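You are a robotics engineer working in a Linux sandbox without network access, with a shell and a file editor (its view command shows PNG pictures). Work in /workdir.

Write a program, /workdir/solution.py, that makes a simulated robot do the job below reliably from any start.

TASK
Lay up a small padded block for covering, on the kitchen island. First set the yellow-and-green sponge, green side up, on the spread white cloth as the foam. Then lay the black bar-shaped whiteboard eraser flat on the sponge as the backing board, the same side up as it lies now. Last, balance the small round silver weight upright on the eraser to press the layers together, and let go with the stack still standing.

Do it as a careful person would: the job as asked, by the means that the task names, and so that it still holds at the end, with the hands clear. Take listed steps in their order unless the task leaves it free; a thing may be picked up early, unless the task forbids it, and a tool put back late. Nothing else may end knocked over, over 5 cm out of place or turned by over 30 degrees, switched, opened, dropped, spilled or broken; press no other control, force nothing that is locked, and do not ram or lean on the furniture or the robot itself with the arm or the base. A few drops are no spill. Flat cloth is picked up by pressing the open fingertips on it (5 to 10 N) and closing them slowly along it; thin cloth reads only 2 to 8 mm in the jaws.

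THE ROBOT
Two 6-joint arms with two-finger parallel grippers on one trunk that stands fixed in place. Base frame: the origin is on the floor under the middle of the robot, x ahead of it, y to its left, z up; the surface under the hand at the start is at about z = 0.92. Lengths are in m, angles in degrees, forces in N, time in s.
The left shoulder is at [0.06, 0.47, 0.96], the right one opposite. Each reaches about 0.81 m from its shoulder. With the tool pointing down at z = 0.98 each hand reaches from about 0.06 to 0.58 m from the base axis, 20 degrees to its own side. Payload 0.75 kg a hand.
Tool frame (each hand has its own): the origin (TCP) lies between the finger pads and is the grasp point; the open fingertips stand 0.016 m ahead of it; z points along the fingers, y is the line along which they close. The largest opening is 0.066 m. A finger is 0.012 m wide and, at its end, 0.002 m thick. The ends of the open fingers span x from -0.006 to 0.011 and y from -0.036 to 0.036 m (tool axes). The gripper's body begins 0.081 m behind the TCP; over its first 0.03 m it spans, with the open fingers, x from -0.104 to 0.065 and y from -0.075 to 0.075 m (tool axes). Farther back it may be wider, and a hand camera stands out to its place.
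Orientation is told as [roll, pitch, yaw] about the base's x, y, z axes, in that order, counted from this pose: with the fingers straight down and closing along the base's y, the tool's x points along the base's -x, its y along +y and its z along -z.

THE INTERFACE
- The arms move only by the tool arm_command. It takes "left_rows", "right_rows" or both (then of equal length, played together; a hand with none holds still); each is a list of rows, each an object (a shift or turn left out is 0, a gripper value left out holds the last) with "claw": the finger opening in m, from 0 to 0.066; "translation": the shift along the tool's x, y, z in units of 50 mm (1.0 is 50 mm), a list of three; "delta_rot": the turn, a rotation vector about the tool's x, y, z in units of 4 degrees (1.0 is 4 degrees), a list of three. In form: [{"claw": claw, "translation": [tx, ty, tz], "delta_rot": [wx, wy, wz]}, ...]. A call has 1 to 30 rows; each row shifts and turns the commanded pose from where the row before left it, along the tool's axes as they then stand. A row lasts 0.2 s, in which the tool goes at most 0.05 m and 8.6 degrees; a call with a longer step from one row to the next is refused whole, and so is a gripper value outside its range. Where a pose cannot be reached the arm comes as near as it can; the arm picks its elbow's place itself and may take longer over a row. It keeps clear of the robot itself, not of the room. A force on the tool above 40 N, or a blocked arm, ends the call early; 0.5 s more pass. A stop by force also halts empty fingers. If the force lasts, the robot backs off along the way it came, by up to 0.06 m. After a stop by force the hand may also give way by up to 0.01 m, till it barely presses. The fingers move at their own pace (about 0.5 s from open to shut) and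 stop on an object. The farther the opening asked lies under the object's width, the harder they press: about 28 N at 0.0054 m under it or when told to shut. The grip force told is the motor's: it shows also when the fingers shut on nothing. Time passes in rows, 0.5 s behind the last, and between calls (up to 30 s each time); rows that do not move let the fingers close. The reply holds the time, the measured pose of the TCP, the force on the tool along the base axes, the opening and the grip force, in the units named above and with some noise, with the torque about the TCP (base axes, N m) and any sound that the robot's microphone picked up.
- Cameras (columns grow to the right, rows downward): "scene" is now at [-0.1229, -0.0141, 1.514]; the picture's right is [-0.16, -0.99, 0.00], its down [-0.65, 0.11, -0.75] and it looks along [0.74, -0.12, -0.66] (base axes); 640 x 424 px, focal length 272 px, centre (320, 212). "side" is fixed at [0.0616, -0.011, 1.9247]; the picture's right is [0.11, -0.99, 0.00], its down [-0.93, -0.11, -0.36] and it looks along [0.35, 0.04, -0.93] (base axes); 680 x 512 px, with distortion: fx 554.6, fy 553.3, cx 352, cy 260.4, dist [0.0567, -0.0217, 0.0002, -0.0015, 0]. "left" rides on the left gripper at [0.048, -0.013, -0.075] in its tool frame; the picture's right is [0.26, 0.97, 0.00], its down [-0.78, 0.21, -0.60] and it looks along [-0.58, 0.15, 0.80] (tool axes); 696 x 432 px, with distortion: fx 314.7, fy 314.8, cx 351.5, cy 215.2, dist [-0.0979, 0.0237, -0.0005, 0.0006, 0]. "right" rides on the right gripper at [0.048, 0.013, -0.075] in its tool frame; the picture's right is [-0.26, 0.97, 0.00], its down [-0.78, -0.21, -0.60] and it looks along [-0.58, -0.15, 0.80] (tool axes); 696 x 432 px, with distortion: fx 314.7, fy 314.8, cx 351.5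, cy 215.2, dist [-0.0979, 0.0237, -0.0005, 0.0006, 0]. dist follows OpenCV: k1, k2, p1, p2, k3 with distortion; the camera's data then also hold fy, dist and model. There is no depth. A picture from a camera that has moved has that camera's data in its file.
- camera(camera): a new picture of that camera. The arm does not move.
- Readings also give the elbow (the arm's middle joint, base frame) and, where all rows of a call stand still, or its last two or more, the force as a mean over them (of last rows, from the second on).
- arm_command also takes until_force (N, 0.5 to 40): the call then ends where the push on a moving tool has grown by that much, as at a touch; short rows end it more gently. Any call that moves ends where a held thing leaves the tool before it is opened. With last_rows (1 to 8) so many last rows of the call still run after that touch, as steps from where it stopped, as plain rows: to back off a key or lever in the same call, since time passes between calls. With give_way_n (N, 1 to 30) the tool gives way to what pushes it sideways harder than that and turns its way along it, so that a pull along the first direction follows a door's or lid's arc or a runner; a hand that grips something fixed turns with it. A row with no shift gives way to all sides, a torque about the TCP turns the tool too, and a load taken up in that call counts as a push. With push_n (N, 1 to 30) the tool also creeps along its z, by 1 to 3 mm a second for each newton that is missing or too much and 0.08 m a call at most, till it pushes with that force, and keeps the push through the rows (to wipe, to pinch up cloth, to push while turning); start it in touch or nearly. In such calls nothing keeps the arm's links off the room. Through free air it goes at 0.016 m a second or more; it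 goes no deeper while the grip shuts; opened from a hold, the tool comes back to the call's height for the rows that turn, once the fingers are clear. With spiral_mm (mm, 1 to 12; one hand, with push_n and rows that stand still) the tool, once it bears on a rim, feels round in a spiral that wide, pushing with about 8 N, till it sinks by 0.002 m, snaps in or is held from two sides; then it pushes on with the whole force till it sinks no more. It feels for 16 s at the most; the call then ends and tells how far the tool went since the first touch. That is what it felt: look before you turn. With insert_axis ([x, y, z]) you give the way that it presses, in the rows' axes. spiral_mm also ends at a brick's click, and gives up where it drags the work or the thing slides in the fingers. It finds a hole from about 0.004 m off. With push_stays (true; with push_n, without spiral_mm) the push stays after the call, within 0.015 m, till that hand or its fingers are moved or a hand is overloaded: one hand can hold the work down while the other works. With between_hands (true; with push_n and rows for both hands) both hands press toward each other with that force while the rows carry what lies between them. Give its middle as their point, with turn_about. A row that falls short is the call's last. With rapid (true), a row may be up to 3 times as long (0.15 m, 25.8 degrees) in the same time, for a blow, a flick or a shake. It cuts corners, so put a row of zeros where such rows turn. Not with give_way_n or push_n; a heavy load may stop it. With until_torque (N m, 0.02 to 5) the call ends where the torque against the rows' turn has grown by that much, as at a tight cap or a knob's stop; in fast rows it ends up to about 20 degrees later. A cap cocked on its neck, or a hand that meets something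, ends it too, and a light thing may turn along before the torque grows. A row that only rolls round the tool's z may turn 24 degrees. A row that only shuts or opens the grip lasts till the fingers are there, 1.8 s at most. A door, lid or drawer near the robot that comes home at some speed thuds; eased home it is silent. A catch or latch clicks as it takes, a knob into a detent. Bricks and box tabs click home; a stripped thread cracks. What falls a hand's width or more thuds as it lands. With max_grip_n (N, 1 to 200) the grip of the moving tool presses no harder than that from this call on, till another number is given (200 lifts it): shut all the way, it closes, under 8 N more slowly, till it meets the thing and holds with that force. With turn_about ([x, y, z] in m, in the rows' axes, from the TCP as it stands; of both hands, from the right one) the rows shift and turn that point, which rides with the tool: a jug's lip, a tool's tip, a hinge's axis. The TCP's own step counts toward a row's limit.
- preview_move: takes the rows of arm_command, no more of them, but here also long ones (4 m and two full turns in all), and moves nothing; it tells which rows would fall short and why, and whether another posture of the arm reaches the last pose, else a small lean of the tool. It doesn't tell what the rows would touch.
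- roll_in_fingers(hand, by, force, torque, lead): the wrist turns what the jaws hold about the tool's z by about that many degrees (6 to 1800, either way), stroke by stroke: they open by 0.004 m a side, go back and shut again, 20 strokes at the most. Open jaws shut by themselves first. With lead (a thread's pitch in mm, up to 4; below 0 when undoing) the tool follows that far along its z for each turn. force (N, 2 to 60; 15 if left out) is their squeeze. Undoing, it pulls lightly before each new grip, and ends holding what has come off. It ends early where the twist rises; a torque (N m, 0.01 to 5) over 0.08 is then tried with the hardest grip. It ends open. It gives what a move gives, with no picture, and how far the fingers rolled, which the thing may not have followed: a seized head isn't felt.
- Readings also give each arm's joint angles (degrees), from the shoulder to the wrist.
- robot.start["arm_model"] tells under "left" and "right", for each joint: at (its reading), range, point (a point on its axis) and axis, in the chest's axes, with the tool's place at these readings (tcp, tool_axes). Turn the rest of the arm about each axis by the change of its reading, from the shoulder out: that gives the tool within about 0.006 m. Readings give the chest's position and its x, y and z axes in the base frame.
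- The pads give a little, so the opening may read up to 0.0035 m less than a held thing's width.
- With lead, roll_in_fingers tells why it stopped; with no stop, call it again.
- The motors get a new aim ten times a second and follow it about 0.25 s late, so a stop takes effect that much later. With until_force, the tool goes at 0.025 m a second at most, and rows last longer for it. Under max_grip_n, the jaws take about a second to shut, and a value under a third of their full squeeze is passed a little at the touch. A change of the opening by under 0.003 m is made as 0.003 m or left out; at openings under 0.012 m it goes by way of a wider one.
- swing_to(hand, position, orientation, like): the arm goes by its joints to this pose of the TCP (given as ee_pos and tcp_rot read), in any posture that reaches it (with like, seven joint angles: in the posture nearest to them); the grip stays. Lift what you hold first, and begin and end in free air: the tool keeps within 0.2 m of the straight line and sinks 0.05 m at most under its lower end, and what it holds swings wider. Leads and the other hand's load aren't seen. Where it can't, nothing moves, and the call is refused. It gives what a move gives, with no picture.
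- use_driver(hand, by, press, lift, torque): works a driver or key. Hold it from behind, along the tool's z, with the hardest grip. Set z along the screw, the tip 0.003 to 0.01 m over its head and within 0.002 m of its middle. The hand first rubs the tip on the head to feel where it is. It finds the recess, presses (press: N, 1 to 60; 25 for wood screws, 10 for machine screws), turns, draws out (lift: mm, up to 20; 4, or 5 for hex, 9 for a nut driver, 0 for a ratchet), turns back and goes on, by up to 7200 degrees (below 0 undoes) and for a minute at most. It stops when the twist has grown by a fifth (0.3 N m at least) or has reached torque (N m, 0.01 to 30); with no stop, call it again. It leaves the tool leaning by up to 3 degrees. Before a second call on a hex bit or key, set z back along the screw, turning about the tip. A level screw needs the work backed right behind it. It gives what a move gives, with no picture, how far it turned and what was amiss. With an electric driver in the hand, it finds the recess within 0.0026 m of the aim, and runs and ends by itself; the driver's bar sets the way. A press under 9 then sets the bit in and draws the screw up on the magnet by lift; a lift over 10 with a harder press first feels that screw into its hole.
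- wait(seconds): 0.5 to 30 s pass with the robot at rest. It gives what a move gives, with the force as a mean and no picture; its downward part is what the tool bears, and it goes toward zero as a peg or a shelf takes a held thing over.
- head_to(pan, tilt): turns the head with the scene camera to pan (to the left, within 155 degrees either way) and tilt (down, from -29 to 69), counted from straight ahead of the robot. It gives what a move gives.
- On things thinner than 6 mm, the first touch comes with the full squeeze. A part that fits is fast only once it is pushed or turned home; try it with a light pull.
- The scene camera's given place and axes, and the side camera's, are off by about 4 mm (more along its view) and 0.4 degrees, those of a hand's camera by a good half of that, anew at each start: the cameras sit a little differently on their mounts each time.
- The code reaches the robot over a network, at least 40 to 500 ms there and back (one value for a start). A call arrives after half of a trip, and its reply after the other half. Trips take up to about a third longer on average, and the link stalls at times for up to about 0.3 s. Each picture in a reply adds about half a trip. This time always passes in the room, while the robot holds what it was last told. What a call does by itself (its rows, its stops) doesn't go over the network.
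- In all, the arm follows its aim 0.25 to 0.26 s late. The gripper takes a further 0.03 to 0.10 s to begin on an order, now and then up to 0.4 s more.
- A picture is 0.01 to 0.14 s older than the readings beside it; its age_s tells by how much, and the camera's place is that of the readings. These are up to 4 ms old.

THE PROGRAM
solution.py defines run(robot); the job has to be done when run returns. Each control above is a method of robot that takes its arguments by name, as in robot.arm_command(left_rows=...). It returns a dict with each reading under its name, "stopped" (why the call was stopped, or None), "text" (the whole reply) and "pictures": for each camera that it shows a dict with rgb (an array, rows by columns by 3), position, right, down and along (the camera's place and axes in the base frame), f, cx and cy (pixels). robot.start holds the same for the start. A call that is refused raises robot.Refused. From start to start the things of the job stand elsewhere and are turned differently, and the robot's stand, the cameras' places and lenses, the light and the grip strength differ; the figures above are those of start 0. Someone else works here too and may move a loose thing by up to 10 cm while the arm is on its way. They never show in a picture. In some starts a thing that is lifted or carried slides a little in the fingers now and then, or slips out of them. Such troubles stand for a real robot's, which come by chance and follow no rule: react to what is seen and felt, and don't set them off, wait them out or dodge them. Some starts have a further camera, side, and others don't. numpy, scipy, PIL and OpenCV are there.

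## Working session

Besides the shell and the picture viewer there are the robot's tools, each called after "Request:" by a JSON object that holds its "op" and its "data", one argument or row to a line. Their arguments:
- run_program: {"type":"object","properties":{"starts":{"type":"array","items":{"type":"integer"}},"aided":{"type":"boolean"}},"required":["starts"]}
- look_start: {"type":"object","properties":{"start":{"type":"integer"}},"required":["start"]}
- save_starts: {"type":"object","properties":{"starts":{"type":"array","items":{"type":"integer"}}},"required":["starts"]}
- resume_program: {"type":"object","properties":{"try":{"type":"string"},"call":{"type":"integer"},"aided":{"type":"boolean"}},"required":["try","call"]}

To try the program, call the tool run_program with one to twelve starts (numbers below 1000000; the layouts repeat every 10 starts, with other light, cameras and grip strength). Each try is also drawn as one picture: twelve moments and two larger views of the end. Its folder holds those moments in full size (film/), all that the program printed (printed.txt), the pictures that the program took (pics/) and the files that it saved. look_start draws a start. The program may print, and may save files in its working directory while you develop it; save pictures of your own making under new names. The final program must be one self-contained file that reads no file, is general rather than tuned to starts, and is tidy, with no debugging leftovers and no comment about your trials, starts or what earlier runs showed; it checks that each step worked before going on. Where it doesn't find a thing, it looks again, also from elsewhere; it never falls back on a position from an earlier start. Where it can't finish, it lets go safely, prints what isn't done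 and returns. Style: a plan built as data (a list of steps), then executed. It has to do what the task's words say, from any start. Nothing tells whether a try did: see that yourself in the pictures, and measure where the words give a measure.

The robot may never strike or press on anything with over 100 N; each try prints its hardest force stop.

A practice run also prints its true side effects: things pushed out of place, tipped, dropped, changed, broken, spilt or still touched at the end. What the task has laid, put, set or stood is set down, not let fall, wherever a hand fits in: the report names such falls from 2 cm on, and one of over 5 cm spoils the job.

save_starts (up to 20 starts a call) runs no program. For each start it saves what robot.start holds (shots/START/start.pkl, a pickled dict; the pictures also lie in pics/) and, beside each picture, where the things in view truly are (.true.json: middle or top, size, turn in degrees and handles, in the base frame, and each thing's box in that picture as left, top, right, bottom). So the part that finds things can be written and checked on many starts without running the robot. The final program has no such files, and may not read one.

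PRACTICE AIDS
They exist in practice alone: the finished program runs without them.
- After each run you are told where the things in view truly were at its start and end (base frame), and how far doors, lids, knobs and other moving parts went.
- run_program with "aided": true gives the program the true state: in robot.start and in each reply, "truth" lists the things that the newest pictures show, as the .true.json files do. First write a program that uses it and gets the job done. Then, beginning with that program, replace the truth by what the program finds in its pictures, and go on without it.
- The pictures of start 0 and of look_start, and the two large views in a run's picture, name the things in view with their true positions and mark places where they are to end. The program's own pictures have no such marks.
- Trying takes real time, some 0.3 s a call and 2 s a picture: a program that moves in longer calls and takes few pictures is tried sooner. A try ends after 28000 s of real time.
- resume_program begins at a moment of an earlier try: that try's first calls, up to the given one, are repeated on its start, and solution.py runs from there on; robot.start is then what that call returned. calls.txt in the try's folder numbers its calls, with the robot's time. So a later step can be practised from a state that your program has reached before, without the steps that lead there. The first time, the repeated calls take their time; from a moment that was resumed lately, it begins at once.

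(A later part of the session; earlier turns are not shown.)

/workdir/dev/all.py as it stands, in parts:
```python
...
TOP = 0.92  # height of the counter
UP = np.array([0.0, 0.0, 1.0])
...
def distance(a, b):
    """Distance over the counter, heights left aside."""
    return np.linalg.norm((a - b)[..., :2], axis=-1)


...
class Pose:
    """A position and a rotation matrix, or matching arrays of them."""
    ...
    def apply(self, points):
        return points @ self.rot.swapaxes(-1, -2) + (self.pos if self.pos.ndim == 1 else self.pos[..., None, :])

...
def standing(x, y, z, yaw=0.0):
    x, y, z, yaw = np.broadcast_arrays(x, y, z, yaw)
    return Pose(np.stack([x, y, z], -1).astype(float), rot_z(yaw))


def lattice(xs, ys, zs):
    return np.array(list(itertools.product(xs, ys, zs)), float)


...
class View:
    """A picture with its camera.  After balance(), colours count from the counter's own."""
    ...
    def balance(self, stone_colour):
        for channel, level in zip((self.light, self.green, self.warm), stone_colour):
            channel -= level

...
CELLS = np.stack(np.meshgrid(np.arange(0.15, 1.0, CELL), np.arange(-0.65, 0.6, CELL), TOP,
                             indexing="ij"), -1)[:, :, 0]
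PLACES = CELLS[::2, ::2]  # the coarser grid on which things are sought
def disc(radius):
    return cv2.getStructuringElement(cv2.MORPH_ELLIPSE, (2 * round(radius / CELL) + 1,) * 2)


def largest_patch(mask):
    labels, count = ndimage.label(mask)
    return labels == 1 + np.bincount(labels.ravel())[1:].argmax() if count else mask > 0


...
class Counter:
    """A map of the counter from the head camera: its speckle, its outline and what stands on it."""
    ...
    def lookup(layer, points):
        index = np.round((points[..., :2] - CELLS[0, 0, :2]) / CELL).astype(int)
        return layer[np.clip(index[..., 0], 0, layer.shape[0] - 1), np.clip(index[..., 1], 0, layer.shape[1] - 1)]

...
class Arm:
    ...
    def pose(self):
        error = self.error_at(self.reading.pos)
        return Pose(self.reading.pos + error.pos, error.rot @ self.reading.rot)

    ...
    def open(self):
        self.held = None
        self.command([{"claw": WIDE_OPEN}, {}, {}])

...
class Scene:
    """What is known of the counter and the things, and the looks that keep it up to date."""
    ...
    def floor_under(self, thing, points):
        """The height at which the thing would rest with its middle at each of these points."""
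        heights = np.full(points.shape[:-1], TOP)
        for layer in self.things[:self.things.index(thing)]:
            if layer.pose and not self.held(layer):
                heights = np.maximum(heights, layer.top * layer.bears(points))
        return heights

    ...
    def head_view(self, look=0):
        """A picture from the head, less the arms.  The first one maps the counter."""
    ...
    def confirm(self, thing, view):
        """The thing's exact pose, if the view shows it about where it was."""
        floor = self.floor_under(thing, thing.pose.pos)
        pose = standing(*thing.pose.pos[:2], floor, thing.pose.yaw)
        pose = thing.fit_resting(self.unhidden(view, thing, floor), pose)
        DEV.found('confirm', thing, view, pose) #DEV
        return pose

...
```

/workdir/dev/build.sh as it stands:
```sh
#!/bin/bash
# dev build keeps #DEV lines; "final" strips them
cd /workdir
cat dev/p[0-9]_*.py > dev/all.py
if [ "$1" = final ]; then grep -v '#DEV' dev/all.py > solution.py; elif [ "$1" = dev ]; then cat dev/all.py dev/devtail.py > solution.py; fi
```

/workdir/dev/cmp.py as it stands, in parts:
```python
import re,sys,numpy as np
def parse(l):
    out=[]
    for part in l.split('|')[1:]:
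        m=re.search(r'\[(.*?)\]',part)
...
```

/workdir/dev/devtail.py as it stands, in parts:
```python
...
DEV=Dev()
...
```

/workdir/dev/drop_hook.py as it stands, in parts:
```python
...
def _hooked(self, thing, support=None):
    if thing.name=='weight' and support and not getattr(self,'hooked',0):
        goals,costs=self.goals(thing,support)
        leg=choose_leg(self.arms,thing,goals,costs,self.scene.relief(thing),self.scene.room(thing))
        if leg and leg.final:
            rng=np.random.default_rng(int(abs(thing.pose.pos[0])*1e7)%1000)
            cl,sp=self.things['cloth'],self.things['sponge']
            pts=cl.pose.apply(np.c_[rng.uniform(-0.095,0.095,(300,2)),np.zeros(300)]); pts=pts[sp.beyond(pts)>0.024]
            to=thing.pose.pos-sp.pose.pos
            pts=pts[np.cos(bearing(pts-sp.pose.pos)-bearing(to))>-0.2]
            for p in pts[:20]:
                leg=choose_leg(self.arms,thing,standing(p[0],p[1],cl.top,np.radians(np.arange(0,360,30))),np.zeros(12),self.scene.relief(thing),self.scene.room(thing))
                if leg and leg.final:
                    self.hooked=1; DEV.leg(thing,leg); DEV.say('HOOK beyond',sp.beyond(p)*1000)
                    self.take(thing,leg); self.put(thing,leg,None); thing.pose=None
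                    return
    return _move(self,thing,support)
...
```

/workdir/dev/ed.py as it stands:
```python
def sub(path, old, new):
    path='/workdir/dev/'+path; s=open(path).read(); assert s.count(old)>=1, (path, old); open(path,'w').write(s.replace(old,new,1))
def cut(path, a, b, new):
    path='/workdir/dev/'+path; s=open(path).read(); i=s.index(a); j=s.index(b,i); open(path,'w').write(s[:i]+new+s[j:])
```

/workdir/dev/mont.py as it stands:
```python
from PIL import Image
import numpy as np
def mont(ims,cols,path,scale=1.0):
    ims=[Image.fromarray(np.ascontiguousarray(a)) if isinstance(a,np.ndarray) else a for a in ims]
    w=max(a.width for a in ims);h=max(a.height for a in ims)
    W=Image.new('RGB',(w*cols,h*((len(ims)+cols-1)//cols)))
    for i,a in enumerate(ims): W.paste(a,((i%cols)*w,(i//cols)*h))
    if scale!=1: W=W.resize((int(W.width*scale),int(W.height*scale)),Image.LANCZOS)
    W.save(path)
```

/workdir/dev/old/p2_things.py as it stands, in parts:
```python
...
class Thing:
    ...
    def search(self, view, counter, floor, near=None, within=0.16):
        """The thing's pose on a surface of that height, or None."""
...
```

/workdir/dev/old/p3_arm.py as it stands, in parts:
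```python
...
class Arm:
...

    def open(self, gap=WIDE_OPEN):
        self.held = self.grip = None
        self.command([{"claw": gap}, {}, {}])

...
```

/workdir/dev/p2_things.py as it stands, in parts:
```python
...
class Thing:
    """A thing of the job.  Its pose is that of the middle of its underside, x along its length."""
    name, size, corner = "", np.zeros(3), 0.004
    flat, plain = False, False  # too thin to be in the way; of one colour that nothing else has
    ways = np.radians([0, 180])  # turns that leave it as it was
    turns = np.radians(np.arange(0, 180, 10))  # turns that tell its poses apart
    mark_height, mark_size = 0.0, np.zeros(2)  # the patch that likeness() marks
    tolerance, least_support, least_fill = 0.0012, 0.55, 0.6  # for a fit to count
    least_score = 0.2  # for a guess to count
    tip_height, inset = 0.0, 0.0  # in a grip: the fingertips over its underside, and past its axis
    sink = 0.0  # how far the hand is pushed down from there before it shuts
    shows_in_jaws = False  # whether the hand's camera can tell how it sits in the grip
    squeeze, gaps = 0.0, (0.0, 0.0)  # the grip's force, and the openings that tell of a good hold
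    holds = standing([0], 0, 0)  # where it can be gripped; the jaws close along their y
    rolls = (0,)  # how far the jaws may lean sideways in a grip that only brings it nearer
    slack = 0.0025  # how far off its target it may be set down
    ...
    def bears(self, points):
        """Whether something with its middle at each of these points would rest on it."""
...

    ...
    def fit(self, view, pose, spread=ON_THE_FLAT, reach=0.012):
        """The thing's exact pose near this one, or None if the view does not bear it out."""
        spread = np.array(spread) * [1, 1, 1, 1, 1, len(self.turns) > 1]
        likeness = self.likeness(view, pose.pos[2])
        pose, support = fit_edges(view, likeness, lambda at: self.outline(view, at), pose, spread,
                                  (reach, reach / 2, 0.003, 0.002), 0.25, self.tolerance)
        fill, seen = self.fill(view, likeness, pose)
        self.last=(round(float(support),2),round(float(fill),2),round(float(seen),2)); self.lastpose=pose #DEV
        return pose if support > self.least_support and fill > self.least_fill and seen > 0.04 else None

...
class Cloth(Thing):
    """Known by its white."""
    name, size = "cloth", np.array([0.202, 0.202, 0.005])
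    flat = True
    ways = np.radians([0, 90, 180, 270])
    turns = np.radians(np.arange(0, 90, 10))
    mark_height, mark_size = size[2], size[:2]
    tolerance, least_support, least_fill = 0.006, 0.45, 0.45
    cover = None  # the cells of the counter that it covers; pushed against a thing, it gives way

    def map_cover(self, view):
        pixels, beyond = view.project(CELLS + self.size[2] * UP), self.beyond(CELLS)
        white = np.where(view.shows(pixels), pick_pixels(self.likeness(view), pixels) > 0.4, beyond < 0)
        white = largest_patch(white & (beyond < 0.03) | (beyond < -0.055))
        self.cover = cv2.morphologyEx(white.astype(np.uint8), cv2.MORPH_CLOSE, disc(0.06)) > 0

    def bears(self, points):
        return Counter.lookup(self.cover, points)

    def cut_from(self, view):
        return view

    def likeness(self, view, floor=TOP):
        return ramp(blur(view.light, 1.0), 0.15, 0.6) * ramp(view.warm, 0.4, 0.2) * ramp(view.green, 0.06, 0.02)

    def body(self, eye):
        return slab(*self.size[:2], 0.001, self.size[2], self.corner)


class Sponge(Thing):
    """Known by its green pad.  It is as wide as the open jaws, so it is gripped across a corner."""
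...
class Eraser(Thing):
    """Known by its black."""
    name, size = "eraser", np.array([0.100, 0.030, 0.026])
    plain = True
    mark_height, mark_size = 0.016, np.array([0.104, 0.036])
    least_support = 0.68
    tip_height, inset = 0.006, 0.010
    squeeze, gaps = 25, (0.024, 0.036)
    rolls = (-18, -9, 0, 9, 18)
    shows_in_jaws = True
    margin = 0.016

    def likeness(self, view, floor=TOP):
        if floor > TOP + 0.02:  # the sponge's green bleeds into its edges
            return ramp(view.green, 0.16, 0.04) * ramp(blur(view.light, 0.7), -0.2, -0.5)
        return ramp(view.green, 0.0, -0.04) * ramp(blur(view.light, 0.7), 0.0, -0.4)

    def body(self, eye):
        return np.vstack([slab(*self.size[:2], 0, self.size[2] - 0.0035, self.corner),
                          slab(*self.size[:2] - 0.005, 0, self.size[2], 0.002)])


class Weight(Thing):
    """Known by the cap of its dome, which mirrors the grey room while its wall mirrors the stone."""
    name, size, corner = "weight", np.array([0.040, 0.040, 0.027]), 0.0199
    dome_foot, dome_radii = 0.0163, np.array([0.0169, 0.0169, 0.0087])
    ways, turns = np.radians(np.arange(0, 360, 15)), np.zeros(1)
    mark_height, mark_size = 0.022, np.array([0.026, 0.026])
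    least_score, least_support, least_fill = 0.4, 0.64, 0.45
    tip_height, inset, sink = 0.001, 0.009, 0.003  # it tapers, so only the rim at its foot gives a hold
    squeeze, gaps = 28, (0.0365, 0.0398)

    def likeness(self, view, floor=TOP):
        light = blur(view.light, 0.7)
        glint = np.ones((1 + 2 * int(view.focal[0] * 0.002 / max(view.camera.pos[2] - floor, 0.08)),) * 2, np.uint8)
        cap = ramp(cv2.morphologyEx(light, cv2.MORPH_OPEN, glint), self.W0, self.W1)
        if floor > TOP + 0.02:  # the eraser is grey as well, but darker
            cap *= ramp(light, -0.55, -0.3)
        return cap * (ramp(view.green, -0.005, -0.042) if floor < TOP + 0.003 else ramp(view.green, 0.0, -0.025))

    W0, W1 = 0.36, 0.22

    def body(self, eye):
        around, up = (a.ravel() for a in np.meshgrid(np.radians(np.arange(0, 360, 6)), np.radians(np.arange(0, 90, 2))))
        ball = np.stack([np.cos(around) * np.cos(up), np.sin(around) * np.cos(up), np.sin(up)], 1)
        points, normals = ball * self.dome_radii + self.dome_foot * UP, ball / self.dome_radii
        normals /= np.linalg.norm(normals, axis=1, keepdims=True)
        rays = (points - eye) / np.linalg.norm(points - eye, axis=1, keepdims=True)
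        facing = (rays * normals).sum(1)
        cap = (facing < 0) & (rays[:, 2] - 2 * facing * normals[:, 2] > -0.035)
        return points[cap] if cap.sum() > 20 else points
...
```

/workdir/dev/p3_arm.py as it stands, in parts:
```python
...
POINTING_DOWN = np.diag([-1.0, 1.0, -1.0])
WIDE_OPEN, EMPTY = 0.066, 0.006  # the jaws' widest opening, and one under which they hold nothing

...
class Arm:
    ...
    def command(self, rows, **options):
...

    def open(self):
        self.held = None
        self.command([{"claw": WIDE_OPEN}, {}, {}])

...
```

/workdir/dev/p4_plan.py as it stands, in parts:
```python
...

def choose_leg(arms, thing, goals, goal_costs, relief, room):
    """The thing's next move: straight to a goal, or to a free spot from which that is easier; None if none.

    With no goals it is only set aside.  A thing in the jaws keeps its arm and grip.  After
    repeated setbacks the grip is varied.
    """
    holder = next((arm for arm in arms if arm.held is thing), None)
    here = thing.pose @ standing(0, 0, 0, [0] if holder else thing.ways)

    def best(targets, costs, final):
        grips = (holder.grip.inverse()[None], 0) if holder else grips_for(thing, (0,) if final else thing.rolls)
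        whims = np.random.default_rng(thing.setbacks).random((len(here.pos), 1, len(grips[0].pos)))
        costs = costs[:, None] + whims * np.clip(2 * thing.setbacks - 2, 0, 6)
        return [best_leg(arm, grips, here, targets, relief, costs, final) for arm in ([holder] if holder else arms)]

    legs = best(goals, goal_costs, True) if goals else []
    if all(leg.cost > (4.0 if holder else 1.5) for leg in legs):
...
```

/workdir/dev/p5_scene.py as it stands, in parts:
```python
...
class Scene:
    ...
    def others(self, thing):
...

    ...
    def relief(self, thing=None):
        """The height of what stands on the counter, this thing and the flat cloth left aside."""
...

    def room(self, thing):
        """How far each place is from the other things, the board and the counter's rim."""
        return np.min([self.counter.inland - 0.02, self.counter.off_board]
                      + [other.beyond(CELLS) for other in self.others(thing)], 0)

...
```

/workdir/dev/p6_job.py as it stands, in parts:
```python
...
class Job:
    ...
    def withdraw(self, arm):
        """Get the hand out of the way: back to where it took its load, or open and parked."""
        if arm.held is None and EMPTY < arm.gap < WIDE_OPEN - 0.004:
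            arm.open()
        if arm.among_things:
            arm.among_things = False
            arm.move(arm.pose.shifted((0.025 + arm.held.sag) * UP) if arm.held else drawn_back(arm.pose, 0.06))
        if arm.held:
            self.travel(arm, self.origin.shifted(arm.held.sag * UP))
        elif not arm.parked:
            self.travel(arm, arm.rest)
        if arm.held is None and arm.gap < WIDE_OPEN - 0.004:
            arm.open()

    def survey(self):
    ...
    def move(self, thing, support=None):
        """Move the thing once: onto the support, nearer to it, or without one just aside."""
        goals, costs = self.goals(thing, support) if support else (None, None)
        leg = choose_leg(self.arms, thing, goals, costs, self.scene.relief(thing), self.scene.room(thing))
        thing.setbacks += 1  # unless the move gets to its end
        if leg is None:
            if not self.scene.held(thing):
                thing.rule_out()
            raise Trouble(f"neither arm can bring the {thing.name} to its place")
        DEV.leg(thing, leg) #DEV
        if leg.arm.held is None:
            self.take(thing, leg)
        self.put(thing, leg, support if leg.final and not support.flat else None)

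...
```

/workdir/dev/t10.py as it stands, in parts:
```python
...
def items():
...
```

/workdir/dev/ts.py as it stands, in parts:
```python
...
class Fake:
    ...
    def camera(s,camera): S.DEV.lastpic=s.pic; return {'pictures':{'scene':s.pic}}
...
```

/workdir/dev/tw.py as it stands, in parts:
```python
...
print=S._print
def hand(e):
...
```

View /workdir/pics/m0.png

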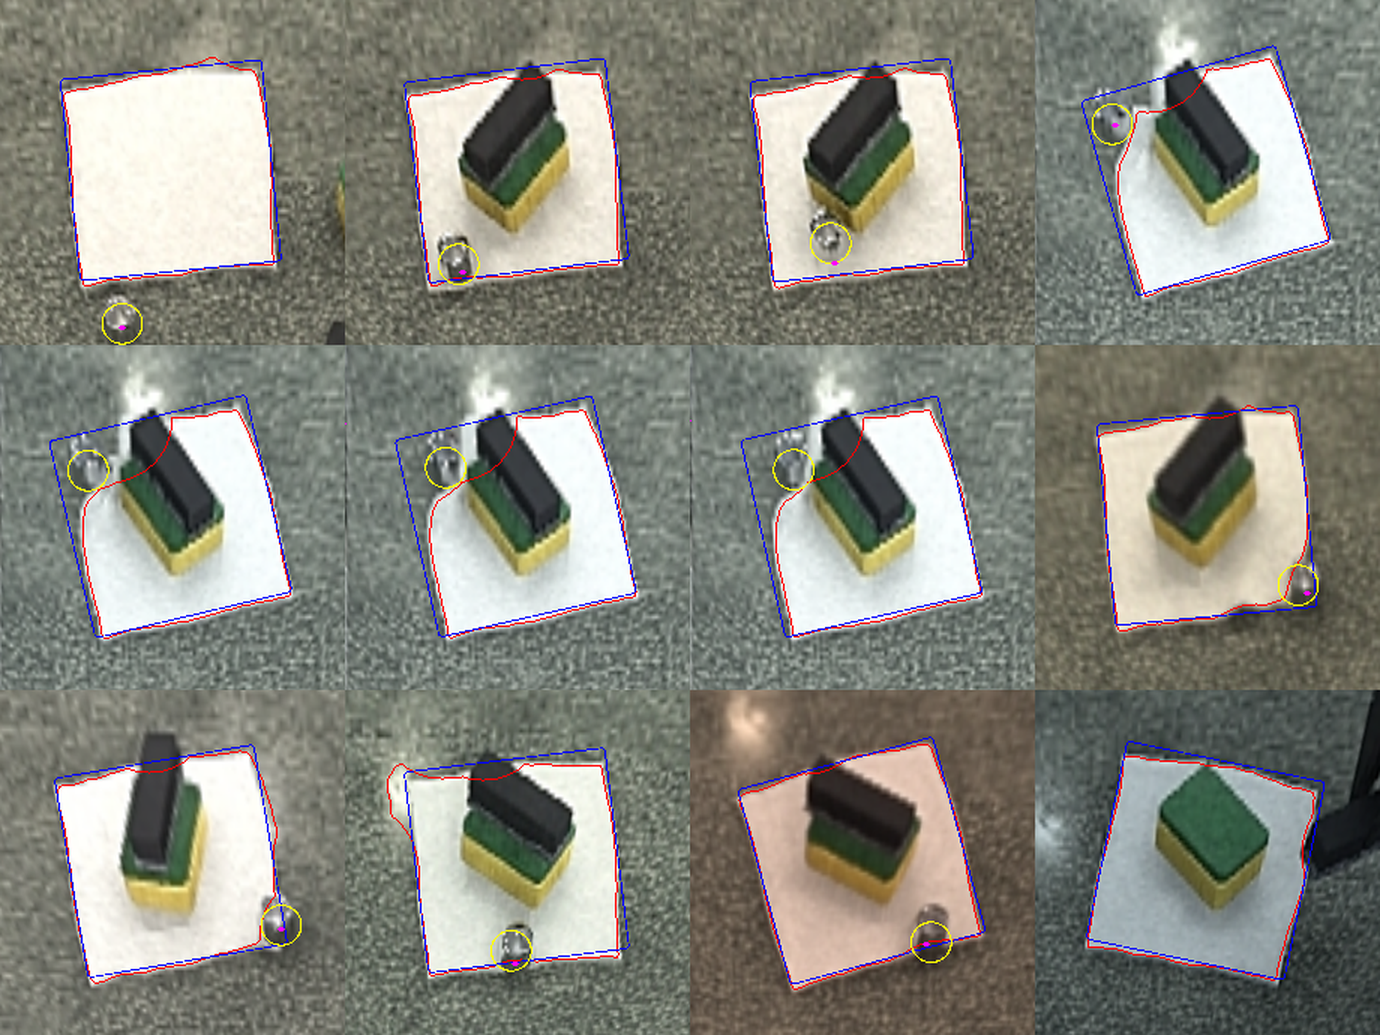

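```bash
cd /workdir/dev; sed -n '32,41p;174,176p' /tmp/ts_new.txt | cut -c1-200;  sed -n '34,36p' /tmp/ts_old.txt | cut -c1-200; grep -c 'c MISSING' /tmp/ts_new.txt; grep -o '| c [^|]*' /tmp/ts_new.txt | grep -o '(.*)' | tr -d '(),' | sort -n | awk '{printf "%s/%s ",$1,$2}' | cut -c1-400
```

```text
_start2  | c [14 -1 -1] (0.85, 0.65, 0.72) | s [10 -3 -1] (0.78, 0.96, 0.28) | e [ 9  0 -1] (1.0, 0.99, 1.0) | w [-1 -3  0] (0.75, 0.25)
_start3  | c [10 -2 -1] (0.94, 1.0, 1.0) | s [16 -8 -1] (1.0, 1.0, 1.0) | e [ 9 -6  0] (0.96, 0.9, 1.0) | w [2 0 0] (0.87, 0.45)
_start3  | c [ 13 -18  -6] (0.57, 0.76, 0.86) | s [17 -4 -6] (0.88, 0.98, 1.0) | e [ 6 -7  0] (1.0, 0.95, 1.0) | w [-1  0  0] (0.83, 0.5)
_start3  | c [ 13 -18  -6] (0.57, 0.76, 0.86) | s [17 -4 -6] (0.88, 0.98, 1.0) | e [ 8 -7  0] (0.97, 0.93, 1.0) | w [-1  0  0] (0.74, 0.55)
_start3  | c [ 13 -20  -6] (0.57, 0.76, 0.87) | s [16 -6 -6] (0.85, 0.98, 1.0) | e [ 7 -8  0] (0.97, 0.88, 1.0) | w [-1 -3  0] (0.88, 0.55)
_start3  | c [ 13 -16  -6] (0.61, 0.77, 0.86) | s [16 -2 -6] (0.83, 0.97, 1.0) | e [ 8 -5  0] (0.94, 0.92, 1.0) | w [-1  0  0] (0.85, 0.55)
_start3  | c [ 13 -17  -6] (0.53, 0.76, 0.87) | s [18 -5 -5] (0.87, 0.82, 0.4) | e [15 -3 -5] (0.96, 0.99, 1.0) | w [-1 -3  0] (0.86, 0.5)
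_start3  | c [ 12 -15  -6] (0.59, 0.79, 0.89) | s [18 -4 -5] (0.92, 0.76, 0.47) | e [14 -3 -5] (0.97, 0.99, 1.0) | w [1 0 0] (0.9, 0.55)
_start3  | c [ 13 -15  -5] (0.61, 0.79, 0.89) | s [12 -4 -4] (0.74, 0.63, 0.62) | e [14 -3 -3] (0.82, 0.79, 1.0) | w [ 4 -1 -3] (0.96, 0.3)
_start4  | c [-1  2 -1] (0.94, 1.0, 1.0) | s [-2  2 -1] (1.0, 0.98, 1.0) | e [-5  3  0] (0.94, 0.97, 1.0) | w [-15   6   0] (0.81, 0.3)
start39  | c [ 6  3 -1] (0.66, 0.59, 0.23) | s [-6  5 -2] (0.87, 0.86, 0.3) | e [ 12   2 -21] (0.75, 0.98, 1.0) | w [-8  3  0] (0.83, 0.4)
start39  | c [-3  2 -1] (0.74, 0.94, 0.13) | s [-2  3 -7] (0.89, 0.96, 0.54) | e [ 10   1 -21] (0.78, 0.96, 1.0) | w [-8  0  0] (0.75, 0.55)
start39  | c [ 6  5 -1] (0.68, 0.8, 0.15) | s MISSING (0.89, 0.96, 0.54) | e [ 13   2 -21] (0.76, 0.95, 1.0) | w [-5  3  0] (0.75, 0.45)
_start3  | c [ 13 -18  -6] (0.57, 0.76, 0.86) | s [10 -3 -1] (0.85, 0.97, 1.0) | e [ 6 -7  0] (1.0, 0.95, 1.0) | w [-1  0  0] (0.88, 0.5)
_start3  | c [ 13 -18  -6] (0.57, 0.76, 0.86) | s [11 -3 -1] (0.86, 0.97, 1.0) | e [ 8 -7  0] (0.97, 0.93, 1.0) | w [-1  0  0] (0.78, 0.55)
_start3  | c [ 13 -20  -6] (0.57, 0.76, 0.87) | s [10 -5 -1] (0.82, 0.97, 1.0) | e [ 7 -8  0] (0.97, 0.88, 1.0) | w [-1  0  0] (0.86, 0.55)
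6
0.47/0.55 0.47/0.55 0.47/0.55 0.47/0.55 0.47/0.56 0.49/0.56 0.51/0.55 0.51/0.58 0.53/0.66 0.53/0.76 0.54/0.53 0.57/0.76 0.57/0.76 0.57/0.76 0.59/0.79 0.61/0.77 0.61/0.79 0.66/0.59 0.68/0.55 0.68/0.57 0.68/0.57 0.68/0.8 0.69/0.56 0.69/0.56 0.69/0.57 0.69/0.58 0.69/0.58 0.7/0.55 0.7/0.56 0.7/0.56 0.7/0.56 0.7/0.59 0.71/0.55 0.71/0.56 0.71/0.56 0.71/0.56 0.71/0.56 0.71/0.56 0.71/0.57 0.71/0.57 0.71/0
```

```bash
cd /workdir/dev; python - <<'E'
from ed import *
sub('p2_things.py','''largest_patch(white & (beyond < 0.03) | (beyond < -0.055))''','''largest_patch(white & (beyond < 0.03)) | (beyond < -0.055)''')
sub('p2_things.py','''0.006, 0.45, 0.45''','''0.006, 0.33, 0.45''')
E
./build.sh dev; python ts.py fresh '02[128]*' > /tmp/ts_new.txt;python cmp.py /tmp/ts_old.txt /tmp/ts_new.txt; grep 'c MISSING' /tmp/ts_new.txt | cut -c1-100
cat > tw4.py <<'E'
"""hand-view weight: search from hover/above views, fit consistency; counter and cloth"""
from tw import *
import collections
from ts import Fake
class Q:
    def __getattr__(s,k): return lambda *a,**k:None
def scenes(globs):
    for run in sorted(sum([glob.glob('/workdir/runs/'+g) for g in globs],[])):
        log=pickle.load(open(run+'/log.pkl','rb')); r=Fake(); sc=Scene(r,[],[Cloth(),Sponge(),Eraser(),Weight()]); head=None; k=0
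        for e in log:
            t=e['truth'].get('napkin weight')
            if e['side']=='head':
                head=e
                if sc.counter is None: r.pic=e['pic']; sc.head_view()
                continue
            if not t or e['held'] or t['centre'][2]>0.95 or np.linalg.norm(t['centre']-e['tool'][0])>0.12 or len(e['things'])<4: continue
            if run.endswith('022_start5') and e['n']>72: continue
            for th in sc.things: th.pose=Pose(*e['things'][th.name])
            if head: hv=View(head['pic']); hv.balance(sc.counter.colour); sc.things[0].map_cover(hv); head=None
            yield run[-11:],e,sc,np.array(t['centre'])
if __name__=='__main__':
    for kv in sys.argv[1:]: k,v=kv.split('='); setattr(Weight,k,float(v))
    G=collections.defaultdict(list); rng=np.random.default_rng(0); t0=None
    for run,e,sc,t in scenes(['021_start[034]','022_start[256]','028_*']):
        v=hand(e); W=sc.things[3]; S.DEV.log=[]
        d=t+0.01*UP-v.camera.pos; f=d*[1,1,0]/np.hypot(*d[:2])
        if -d[2]/np.linalg.norm(d)<0.37: continue
        W.pose=standing(*(t[:2]+rng.normal(0,0.003,2)),TOP); q=sc.confirm(W,v); last=W.last
        s=sc.search(W,v,distance(PLACES,t)<0.12) if np.linalg.norm(d)>0.11 else q
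        G[(run,e['side'],tuple(t.round(3)))].append((np.linalg.norm(d)*1000,(W.lastpose.pos-t)@f*1000 if q is None else (q.pos-t)@f*1000,np.cross(f,(q or W.lastpose).pos-t)[2]*1000,last[0],last[1],q is not None,-1 if s is None else distance(s.pos,(q or s).pos)*1000 if distance(s.pos,t)<0.015 else 99))
    for k,g in G.items():
        a=np.array(g); a=a[np.argsort(-a[:,0])]; a[:,1:3]-=np.median(a[a[:,5]>0,1:3],0) if a[:,5].any() else 0
        bad=(a[:,5]==0).any() or np.abs(a[:,1:3]).max()>1.5 or (a[:,6]<0).any() or (a[:,6]>2).any()
        if bad: print(k[0],k[1][0],k[2][2],' | '.join('d%.0f %+.1f %+.1f s%.2f f%.2f %d S%.0f'%tuple(r) for r in a[:6]))
    print(len(G))
E
python tw4.py
```

```text
33 _start3   s [10 -3 -1] (0.85, 0.97, 1.0)  =>  s [17 -4 -6] (0.88, 0.98, 1.0) 
34 _start3   s [11 -3 -1] (0.86, 0.97, 1.0)  =>  s [17 -4 -6] (0.88, 0.98, 1.0) 
35 _start3   s [10 -5 -1] (0.82, 0.97, 1.0)  =>  s [16 -6 -6] (0.85, 0.98, 1.0) 
36 _start3   s [10 -2 -1] (0.82, 0.96, 1.0)  =>  s [16 -2 -6] (0.83, 0.97, 1.0) 
37 _start3   s [13 -4  0] (0.81, 0.81, 0.4)  =>  s [18 -5 -5] (0.87, 0.82, 0.4) 
37 _start3   e [ 9 -2  0] (0.96, 0.99, 1.0)  =>  e [15 -3 -5] (0.96, 0.99, 1.0) 
38 _start3   s [13 -4  0] (0.92, 0.76, 0.46)  =>  s [18 -4 -5] (0.92, 0.76, 0.47) 
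38 _start3   e [ 8 -2  0] (0.97, 0.99, 1.0)  =>  e [14 -3 -5] (0.97, 0.99, 1.0) 
39 _start3   e [ 9 -2  1] (0.82, 0.78, 1.0)  =>  e [14 -3 -3] (0.82, 0.79, 1.0) 
73 _start5   w [-20  -4   0] (0.86, 1.0) =>  w [-11  -4  -4] (0.57, 0.95)
74 _start5   w [-20  -4   0] (0.8, 1.0) =>  w [-2  2 -4] (0.68, 1.0)
75 _start5   w [-20  -4   0] (0.88, 1.0) =>  w [-5 -1 -4] (0.65, 0.95)
81 _start5   w [-20  -7   0] (0.84, 1.0) =>  w [-11  -4  -4] (0.63, 0.95)
86 _start5   w [-14  -1   0] (0.8, 0.95) =>  w [-2  2 -4] (0.69, 0.9)
94 _start5   w [-20  -4   0] (0.86, 1.0) =>  w [-8 -1 -4] (0.72, 0.9)
96 _start5   w [-20  -4   0] (0.74, 1.0) =>  w [-2  5 -4] (0.65, 0.9)
101 _start6   w [-12  -6   0] (0.77, 0.35) =>  w [-15  -9   0] (0.66, 0.35)
121 start31   e MISSING (0.61, 0.8, 0.96)  =>  e [-1  3 -3] (1.0, 0.98, 1.0) 
135 start33   w [53 81  0] (0.84, 0.5) =>  w [-1 -3  0] (0.84, 0.6)
136 start33   w [53 81  0] (0.81, 0.5) =>  w [-1  0  0] (0.8, 0.65)
137 start33   w [-7 -3  5] (0.98, 0.6) =>  w [-1 -3  0] (0.94, 0.6)
171 170
start31  | c MISSING (0.82, 0.73, 0.56) | s MISSING (0.95, 0.81, 0.81) | e MISSING (0.35, 0.98, 1.0)
start31  | c MISSING (0.82, 0.73, 0.56) | s MISSING (0.95, 0.81, 0.81) | e MISSING (0.35, 0.98, 1.0)
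start31  | c MISSING (0.82, 0.73, 0.56) | s MISSING (0.95, 0.81, 0.81) | e MISSING (0.43, 0.77, 1.0)
start33  | c MISSING (0.47, 0.55, 0.83) | s MISSING (0.83, 0.91, 0.31) | e [ 8  2 -2] (1.0, 0.87, 1.
start33  | c MISSING (0.47, 0.55, 0.83) | s MISSING (0.83, 0.91, 0.31) | e [11  3 -2] (1.0, 0.87, 1.
start33  | c MISSING (0.47, 0.55, 0.83) | s MISSING (0.83, 0.91, 0.31) | e [ 7  1 -2] (0.97, 0.89, 1
/022_start5 l 0.933 d156 +0.0 +0.0 s0.85 f0.79 1 S0 | d123 -0.2 -0.2 s0.88 f0.72 1 S0 | d107 +2.9 -0.8 s0.00 f0.00 0 S-1 | d92 +0.3 +0.1 s0.72 f0.55 1 S0
/022_start5 l 0.938 d160 +0.3 +0.1 s0.82 f0.98 1 S0 | d124 +0.6 -0.1 s0.96 f0.96 1 S0 | d95 -0.7 -0.1 s0.71 f0.87 1 S0 | d94 -0.1 -0.1 s0.61 f0.87 0 S-1 | d90 -0.3 +0.1 s0.74 f0.89 1 S0
/022_start5 l 0.938 d168 +4.8 +0.2 s0.86 f0.77 1 S-1 | d164 -0.8 -0.2 s0.80 f0.96 1 S-1 | d161 +0.0 -0.0 s0.80 f0.96 1 S0 | d136 -0.2 +0.4 s0.74 f0.95 1 S-1 | d132 -0.0 -0.2 s0.87 f0.92 1 S0 | d131 +5.4 +0.0 s0.80 f0.59 1 S-1
028_start31 l 0.937 d156 -0.4 +0.0 s0.76 f0.91 1 S0 | d131 -0.9 -1.3 s0.76 f0.87 1 S0 | d122 +0.4 -0.0 s0.85 f0.87 1 S0 | d90 +6.1 +1.1 s0.65 f0.62 1 S0 | d88 +2.1 -0.8 s0.64 f0.70 0 S-1
028_start33 r 0.933 d197 +0.0 +0.0 s0.75 f0.82 1 S-1
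028_start33 l 0.933 d158 +0.0 -0.3 s0.61 f0.89 0 S-1 | d130 +0.0 +0.0 s0.68 f0.84 1 S0 | d95 +0.5 -0.1 s0.62 f0.59 0 S-1
028_start33 l 0.933 d158 +4.5 +2.3 s0.64 f0.87 0 S-1 | d118 +4.0 +1.6 s0.64 f0.79 0 S-1 | d113 +4.1 +1.5 s0.61 f0.81 0 S-1 | d95 +0.1 +0.0 s0.68 f0.90 1 S0 | d94 -0.1 -0.0 s0.66 f0.89 1 S0 | d89 -0.5 -0.2 s0.64 f0.85 0 S-1
028_start35 l 0.933 d160 +0.5 -0.1 s0.90 f0.99 1 S0 | d124 +0.0 +0.0 s0.86 f0.99 1 S0 | d117 -27.5 -68.8 s0.00 f0.00 0 S-1 | d91 -1.1 +0.9 s0.93 f0.91 1 S0
028_start35 l 0.936 d161 +3.6 -0.9 s0.85 f0.98 1 S0 | d137 -3.2 +0.5 s0.82 f0.98 1 S5 | d125 +3.2 -0.5 s0.74 f0.95 1 S0 | d92 +6.4 -0.9 s0.64 f0.86 0 S-1 | d91 -4.9 +1.3 s0.71 f0.94 1 S0
028_start36 l 0.933 d161 +0.0 +0.0 s0.74 f0.89 1 S0 | d127 +1.2 +0.0 s0.31 f0.60 0 S0
028_start36 r 0.938 d162 +0.0 +0.0 s0.88 f0.98 1 S0 | d141 -4.4 -1.8 s0.81 f0.97 1 S0 | d133 +0.6 +0.3 s0.89 f0.95 1 S0 | d99 +2.4 +0.3 s0.69 f0.83 1 S0 | d92 -4.5 -2.0 s0.85 f0.92 1 S0
028_start38 l 0.933 d139 +0.0 +0.0 s0.82 f0.90 1 S0 | d89 +6.1 -10.9 s0.19 f0.45 0 S-1
028_start38 r 0.938 d146 +0.1 -1.5 s0.94 f0.98 1 S0 | d129 +0.5 +1.5 s0.99 f0.99 1 S0 | d115 -0.1 -1.5 s0.99 f0.99 1 S0 | d82 +4.7 -1.6 s0.60 f0.85 0 S-1 | d80 -0.3 +1.5 s0.88 f0.97 1 S0
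38
```

```bash
cd /workdir/dev; cat > tw5.py <<'E'
from tw4 import *
rng=np.random.default_rng(0); T=[];F=[]
for run,e,sc,t in scenes(['021_start[0349]','022_start[2568]','028_*']):
    v=hand(e); W=sc.things[3]; S.DEV.log=[]
    d=t+0.01*UP-v.camera.pos
    if -d[2]/np.linalg.norm(d)<0.39 or np.linalg.norm(d)<0.11: continue
    W.pose=standing(*(t[:2]+rng.normal(0,0.003,2)),TOP); W.last=None; sc.confirm(W,v)
    if W.last and len(W.last)==3: T.append(W.last)
    for a in rng.uniform(0,6.28,8):
        W.pose=standing(*(t[:2]+rng.uniform(0.04,0.08)*np.array([np.cos(a),np.sin(a)])),TOP); W.last=None
        if sc.floor_under(W,W.pose.pos)>0.93: continue
        sc.confirm(W,v)
        if W.last and len(W.last)==3 and distance(W.lastpose.pos,t)>0.025 and W.last[2]>0.04: F.append(W.last)
T,F=np.array(T),np.array(F); np.set_printoptions(precision=2)
print(len(T),len(F)); print('true low support',T[np.argsort(T[:,0])[:10]].tolist()); print('true low fill',T[np.argsort(T[:,1])[:6]].tolist())
G=F[F[:,1]>0.4]; print('false',G[np.argsort(-G[:,0])[:12]].tolist())
E
python tw5.py; sed -i "s/for run,ns in .*/for run,ns in eval(sys.argv[1]):/" tcov.py; python tcov.py "(('021_start3',(14,25,35)),)"
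```

```text
84 580
true low support [[0.0, 0.0, 0.0], [0.44, 0.8, 1.0], [0.61, 0.81, 1.0], [0.61, 0.89, 1.0], [0.64, 0.79, 1.0], [0.65, 0.77, 1.0], [0.68, 0.84, 1.0], [0.69, 0.92, 1.0], [0.71, 0.82, 1.0], [0.72, 0.61, 1.0]]
true low fill [[0.0, 0.0, 0.0], [0.72, 0.61, 1.0], [0.93, 0.63, 1.0], [0.88, 0.72, 1.0], [0.96, 0.73, 1.0], [0.81, 0.73, 1.0]]
false [[0.74, 0.76, 0.05], [0.7, 0.7, 0.14], [0.68, 0.82, 0.15], [0.63, 0.62, 0.09], [0.62, 0.55, 0.18], [0.61, 0.59, 0.05], [0.59, 0.65, 0.14], [0.58, 0.71, 0.17], [0.57, 0.5, 0.1], [0.52, 0.61, 0.34], [0.51, 0.9, 1.0], [0.5, 0.71, 0.62]]
021_start3 14 [525.  94. 920.] [0.92, 0.947]
021_start3 16 [525.  94. 920.] [0.92, 0.947]
021_start3 34 [525.  91. 920.] [0.92, 0.947]
```

View /workdir/pics/m0.png

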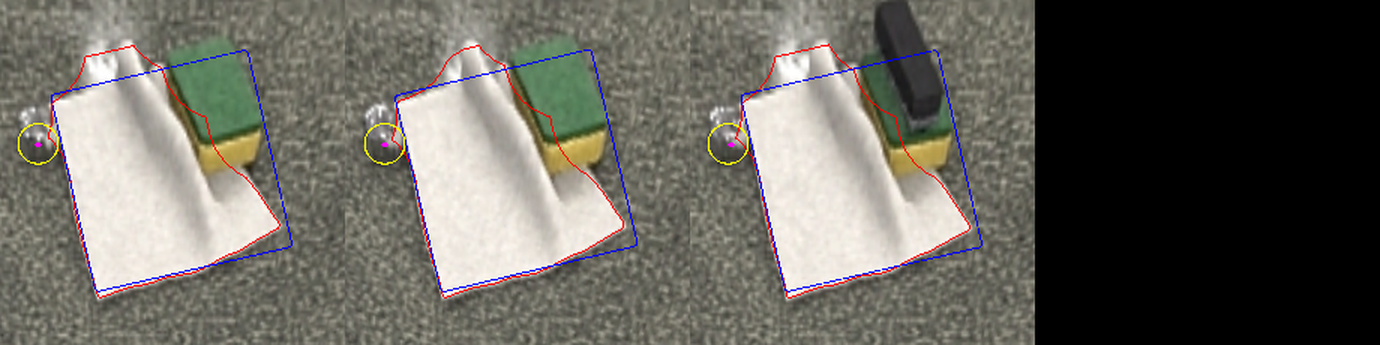

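```bash
cd /workdir/dev; python - <<'E'
from ed import *
sub('p2_things.py','''    tolerance, least_support, least_fill = 0.0012, 0.55, 0.6  # for a fit to count''','''    tolerance, least_support, least_fill, least_seen = 0.0012, 0.55, 0.6, 0.04  # for a fit to count''')
sub('p2_things.py','fill > self.least_fill and seen > 0.04','fill > self.least_fill and seen > self.least_seen')
sub('p2_things.py','least_score, least_support, least_fill = 0.4, 0.64, 0.45','least_score, least_support, least_fill, least_seen = 0.4, 0.57, 0.5, 0.3')
sub('p2_things.py','self.W0, self.W1','0.36, 0.22')
sub('p2_things.py','''    W0, W1 = 0.36, 0.22

''','')
sub('p2_things.py','squeeze, gaps = 25, (0.024, 0.036)','squeeze, gaps = 25, (0.025, 0.0315)')
sub('p3_arm.py','WIDE_OPEN, EMPTY = 0.066, 0.006','WIDE_OPEN, EMPTY = 0.066, 0.012')
sub('p3_arm.py','''    def open(self):
        self.held = None
        self.command([{"claw": WIDE_OPEN}, {}, {}])''','''    def open(self, gap=WIDE_OPEN):
        self.held = None
        self.command([{"claw": gap}, {}, {}])''')
sub('p6_job.py','''        if arm.held is None and EMPTY < arm.gap < WIDE_OPEN - 0.004:
            arm.open()
        if arm.among''','''        if arm.held is None and arm.gap < WIDE_OPEN - 0.004:
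            arm.open(WIDE_OPEN if arm.gap > EMPTY else 2 * EMPTY)  # shut jaws may have caught the cloth
        if arm.among''')
sub('p4_plan.py','def choose_leg(arms, thing, goals, goal_costs, relief, room):','def choose_leg(arms, thing, goals, goal_costs, relief, room, snags):')
sub('p4_plan.py','''        costs = costs[:, None] + whims * np.clip(2 * thing.setbacks - 2, 0, 6)
''','''        costs = costs[:, None] + whims * np.clip(2 * thing.setbacks - 2, 0, 6)
        if not holder:
            costs = costs + 4 * Counter.lookup(snags, (here[:, None] @ grips[0]).apply(TIP_PATHS)).mean(-1)[:, None]
''')
sub('p4_plan.py','''SPOTS =''','''TIP_PATHS = lattice([-0.005, 0.008], [-0.034, -0.024, 0.024, 0.034], [0.016])  # as the jaws shut
SPOTS =''')
sub('p5_scene.py','''    def room(self, thing):''','''    def snags(self, thing):
        """Where fingertips that reach down for the thing would land on a cloth beside it."""
        covers = [other.cover for other in self.others(thing) if other.flat and not other.bears(thing.pose.pos)]
        return ndimage.binary_dilation(np.any(covers + [np.zeros(CELLS.shape[:2])], 0), disc(0.005))

    def room(self, thing):''')
sub('p6_job.py','''        leg = choose_leg(self.arms, thing, goals, costs, self.scene.relief(thing), self.scene.room(thing))''','''        scene = self.scene
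        leg = choose_leg(self.arms, thing, goals, costs, scene.relief(thing), scene.room(thing), scene.snags(thing))''')
E
sed -i 's/self.scene.room(thing))/self.scene.room(thing),self.scene.snags(thing))/; s/uniform(-0.095,0.095/uniform(-0.08,0.08/' drop_hook.py
cd ..; grep -n -B12 -A8 PRINT runs/028_start35/dev.txt | head -64 | cut -c1-150
```

```text
2-   search cloth (0.93, 1.0, 1.0) [522.7 111.2 920. ] 5 dt [-0.3 -6.8] 0.9
3-   search sponge (1.0, 0.99, 1.0) [ 485.3 -109.7  920. ] 106 dt [-0.7 -7.7] 0.95
4-   search eraser (0.97, 0.98, 1.0) [327.7 -93.1 920. ] 74 dt [-6.3 -6.1] 0.83
5-   search weight (0.96, 0.5) [363. 160. 920.] 0 dt [-10.  -6.] 1.02
6-LEG sponge stack left cost 2.15 yaw/roll/tilt [ 31.5   0.  -45. ] -> [ 60.6   0.  -45. ] to [522.7 111.2 925. ]
7-#2 left reg (70, 72) err [  3.4 -13.    0.6] [-2.4 -2.   1.9] bend 50 gap 0.066
8-   confirm sponge (1.0, 0.99, 1.0) [ 482.2 -109.7  920.2] -75 dt [-3.8 -7.7] 
9-#3 left reg (60, 60) err [  3.4 -13.1   0.6] [-2.4 -2.   2.1] bend 49 gap 0.066
10-   confirm sponge (1.0, 0.8, 0.92) [ 481.5 -109.5  920.5] -76 dt [-4.5 -7.5] 
11-   miss [ 1.   1.5 -1.2] 0.6
12-#4 left reg (28, 28) err [  3.1 -13.    0.5] [-2.3 -2.1  2.3] bend 46 gap 0.066
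13-   confirm sponge (0.89, 0.98, 0.73) [ 470.1 -124.3  916.6] -95 dt [-15.9 -22.3] 
14:PRINT Looking again: the sponge has been moved
15-#5 head 0
16-   confirm cloth (0.9, 1.0, 1.0) [523.2 111.1 919.9] 5 dt [ 0.2 -6.9] 
17-   confirm sponge (1.0, 0.99, 1.0) [ 485.3 -109.8  920. ] -75 dt [-0.7 -7.8] 
18-   confirm eraser (0.93, 0.98, 1.0) [328.2 -93.2 920. ] 74 dt [-5.8 -6.2] 
19-   confirm weight (0.96, 0.4) [363. 160. 920.] 0 dt [-10.  -6.] 
20-LEG sponge stack left cost 2.11 yaw/roll/tilt [ 30.8   0.  -45. ] -> [ 60.6   0.  -45. ] to [522.7 111.2 925. ]
21-#6 left reg (107, 109) err [  3.6 -13.2   0.4] [-2.4 -2.   2. ] bend 51 gap 0.066
22-   confirm sponge (0.97, 0.99, 1.0) [ 482.2 -109.7  920.1] -75 dt [-3.8 -7.7] 
23-#7 left reg (59, 59) err [  3.7 -13.2   0.6] [-2.4 -2.   2.1] bend 48 gap 0.066
24-   confirm sponge (1.0, 0.82, 0.92) [ 481.5 -109.4  920.5] -76 dt [-4.5 -7.4] 
25-   miss [ 1.4  0.9 -0.6] 0.5
26-#8 left reg (32, 32) err [  2.9 -13.2   0.7] [-2.3 -2.1  2.3] bend 47 gap 0.066
27-   confirm sponge (0.91, 0.98, 0.74) [ 469.4 -124.6  916.2] -95 dt [-16.6 -22.6] 
28:PRINT Looking again: the sponge has been moved
29-#9 head 0
30-   confirm cloth (0.9, 1.0, 1.0) [523.2 111.2 919.9] 5 dt [ 0.2 -6.8] 
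31-   confirm sponge (1.0, 0.99, 1.0) [ 485.3 -109.9  920. ] -75 dt [-0.7 -7.9] 
32-   confirm eraser (0.96, 0.99, 1.0) [325.8 -94.8 920. ] 73 dt [-8.2 -7.8] 
33-   confirm weight (0.96, 0.4) [363. 160. 920.] 0 dt [-10.  -6.] 
34-LEG sponge shift right cost 2.65 yaw/roll/tilt [22.7  0.  -5. ] -> [13.1  0.  -5. ] to [450. -90. 920.]
35-#10 right reg (216, 220) err [-7.3 -3.7 -0.3] [-3.4  0.7  2.9] bend 43 gap 0.066
36-   confirm sponge (1.0, 1.0, 0.94) [ 482.1 -109.4  920.4] 105 dt [-3.9 -7.4] 
--
190-#63 left reg (85, 92) err [  0.8 -11.9   0.8] [-1.6 -1.3  3.2] bend 48 gap 0.0372
191-   confirm eraser (0.78, 1.0, 0.31) [525.9 106.2 955.3] -40 dt [ -3.1 -10.8] 
192-   miss [0.2 0.5 0.4] 0.0
193-#64 left reg (77, 88) err [  0.8 -11.1   0.5] [-1.5 -1.2  3.2] bend 48 gap 0.066
194-   confirm weight (0.61, 0.75, 1.0) None dt None 
195-#65 left reg (195, 220) err [  0.8 -11.8   0.8] [-1.5 -1.3  3.2] bend 47 gap 0.066
196-   confirm weight (0.67, 0.85, 1.0) [532.7 102.5 981.4] -39 dt [-4.3 -8.5] 
197-#66 head 0
198-   confirm cloth (0.88, 0.94, 0.51) [526.5 112.  920. ] 5 dt [ 1.5 -7. ] 
199-   confirm sponge (0.57, 0.64, 0.12) [519.9 111.9 924.8] -41 dt [-8.1 -5.1] 
200-   confirm eraser (0.96, 0.94, 0.55) [525.5 113.5 955.5] -40 dt [-5.5 -7.5] 
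201-   confirm weight (0.95, 0.8) [532.7 102.5 981.3] -39 dt [-4.3 -8.5] 
202:PRINT Done: the stack stands, and the hands are clear.
```

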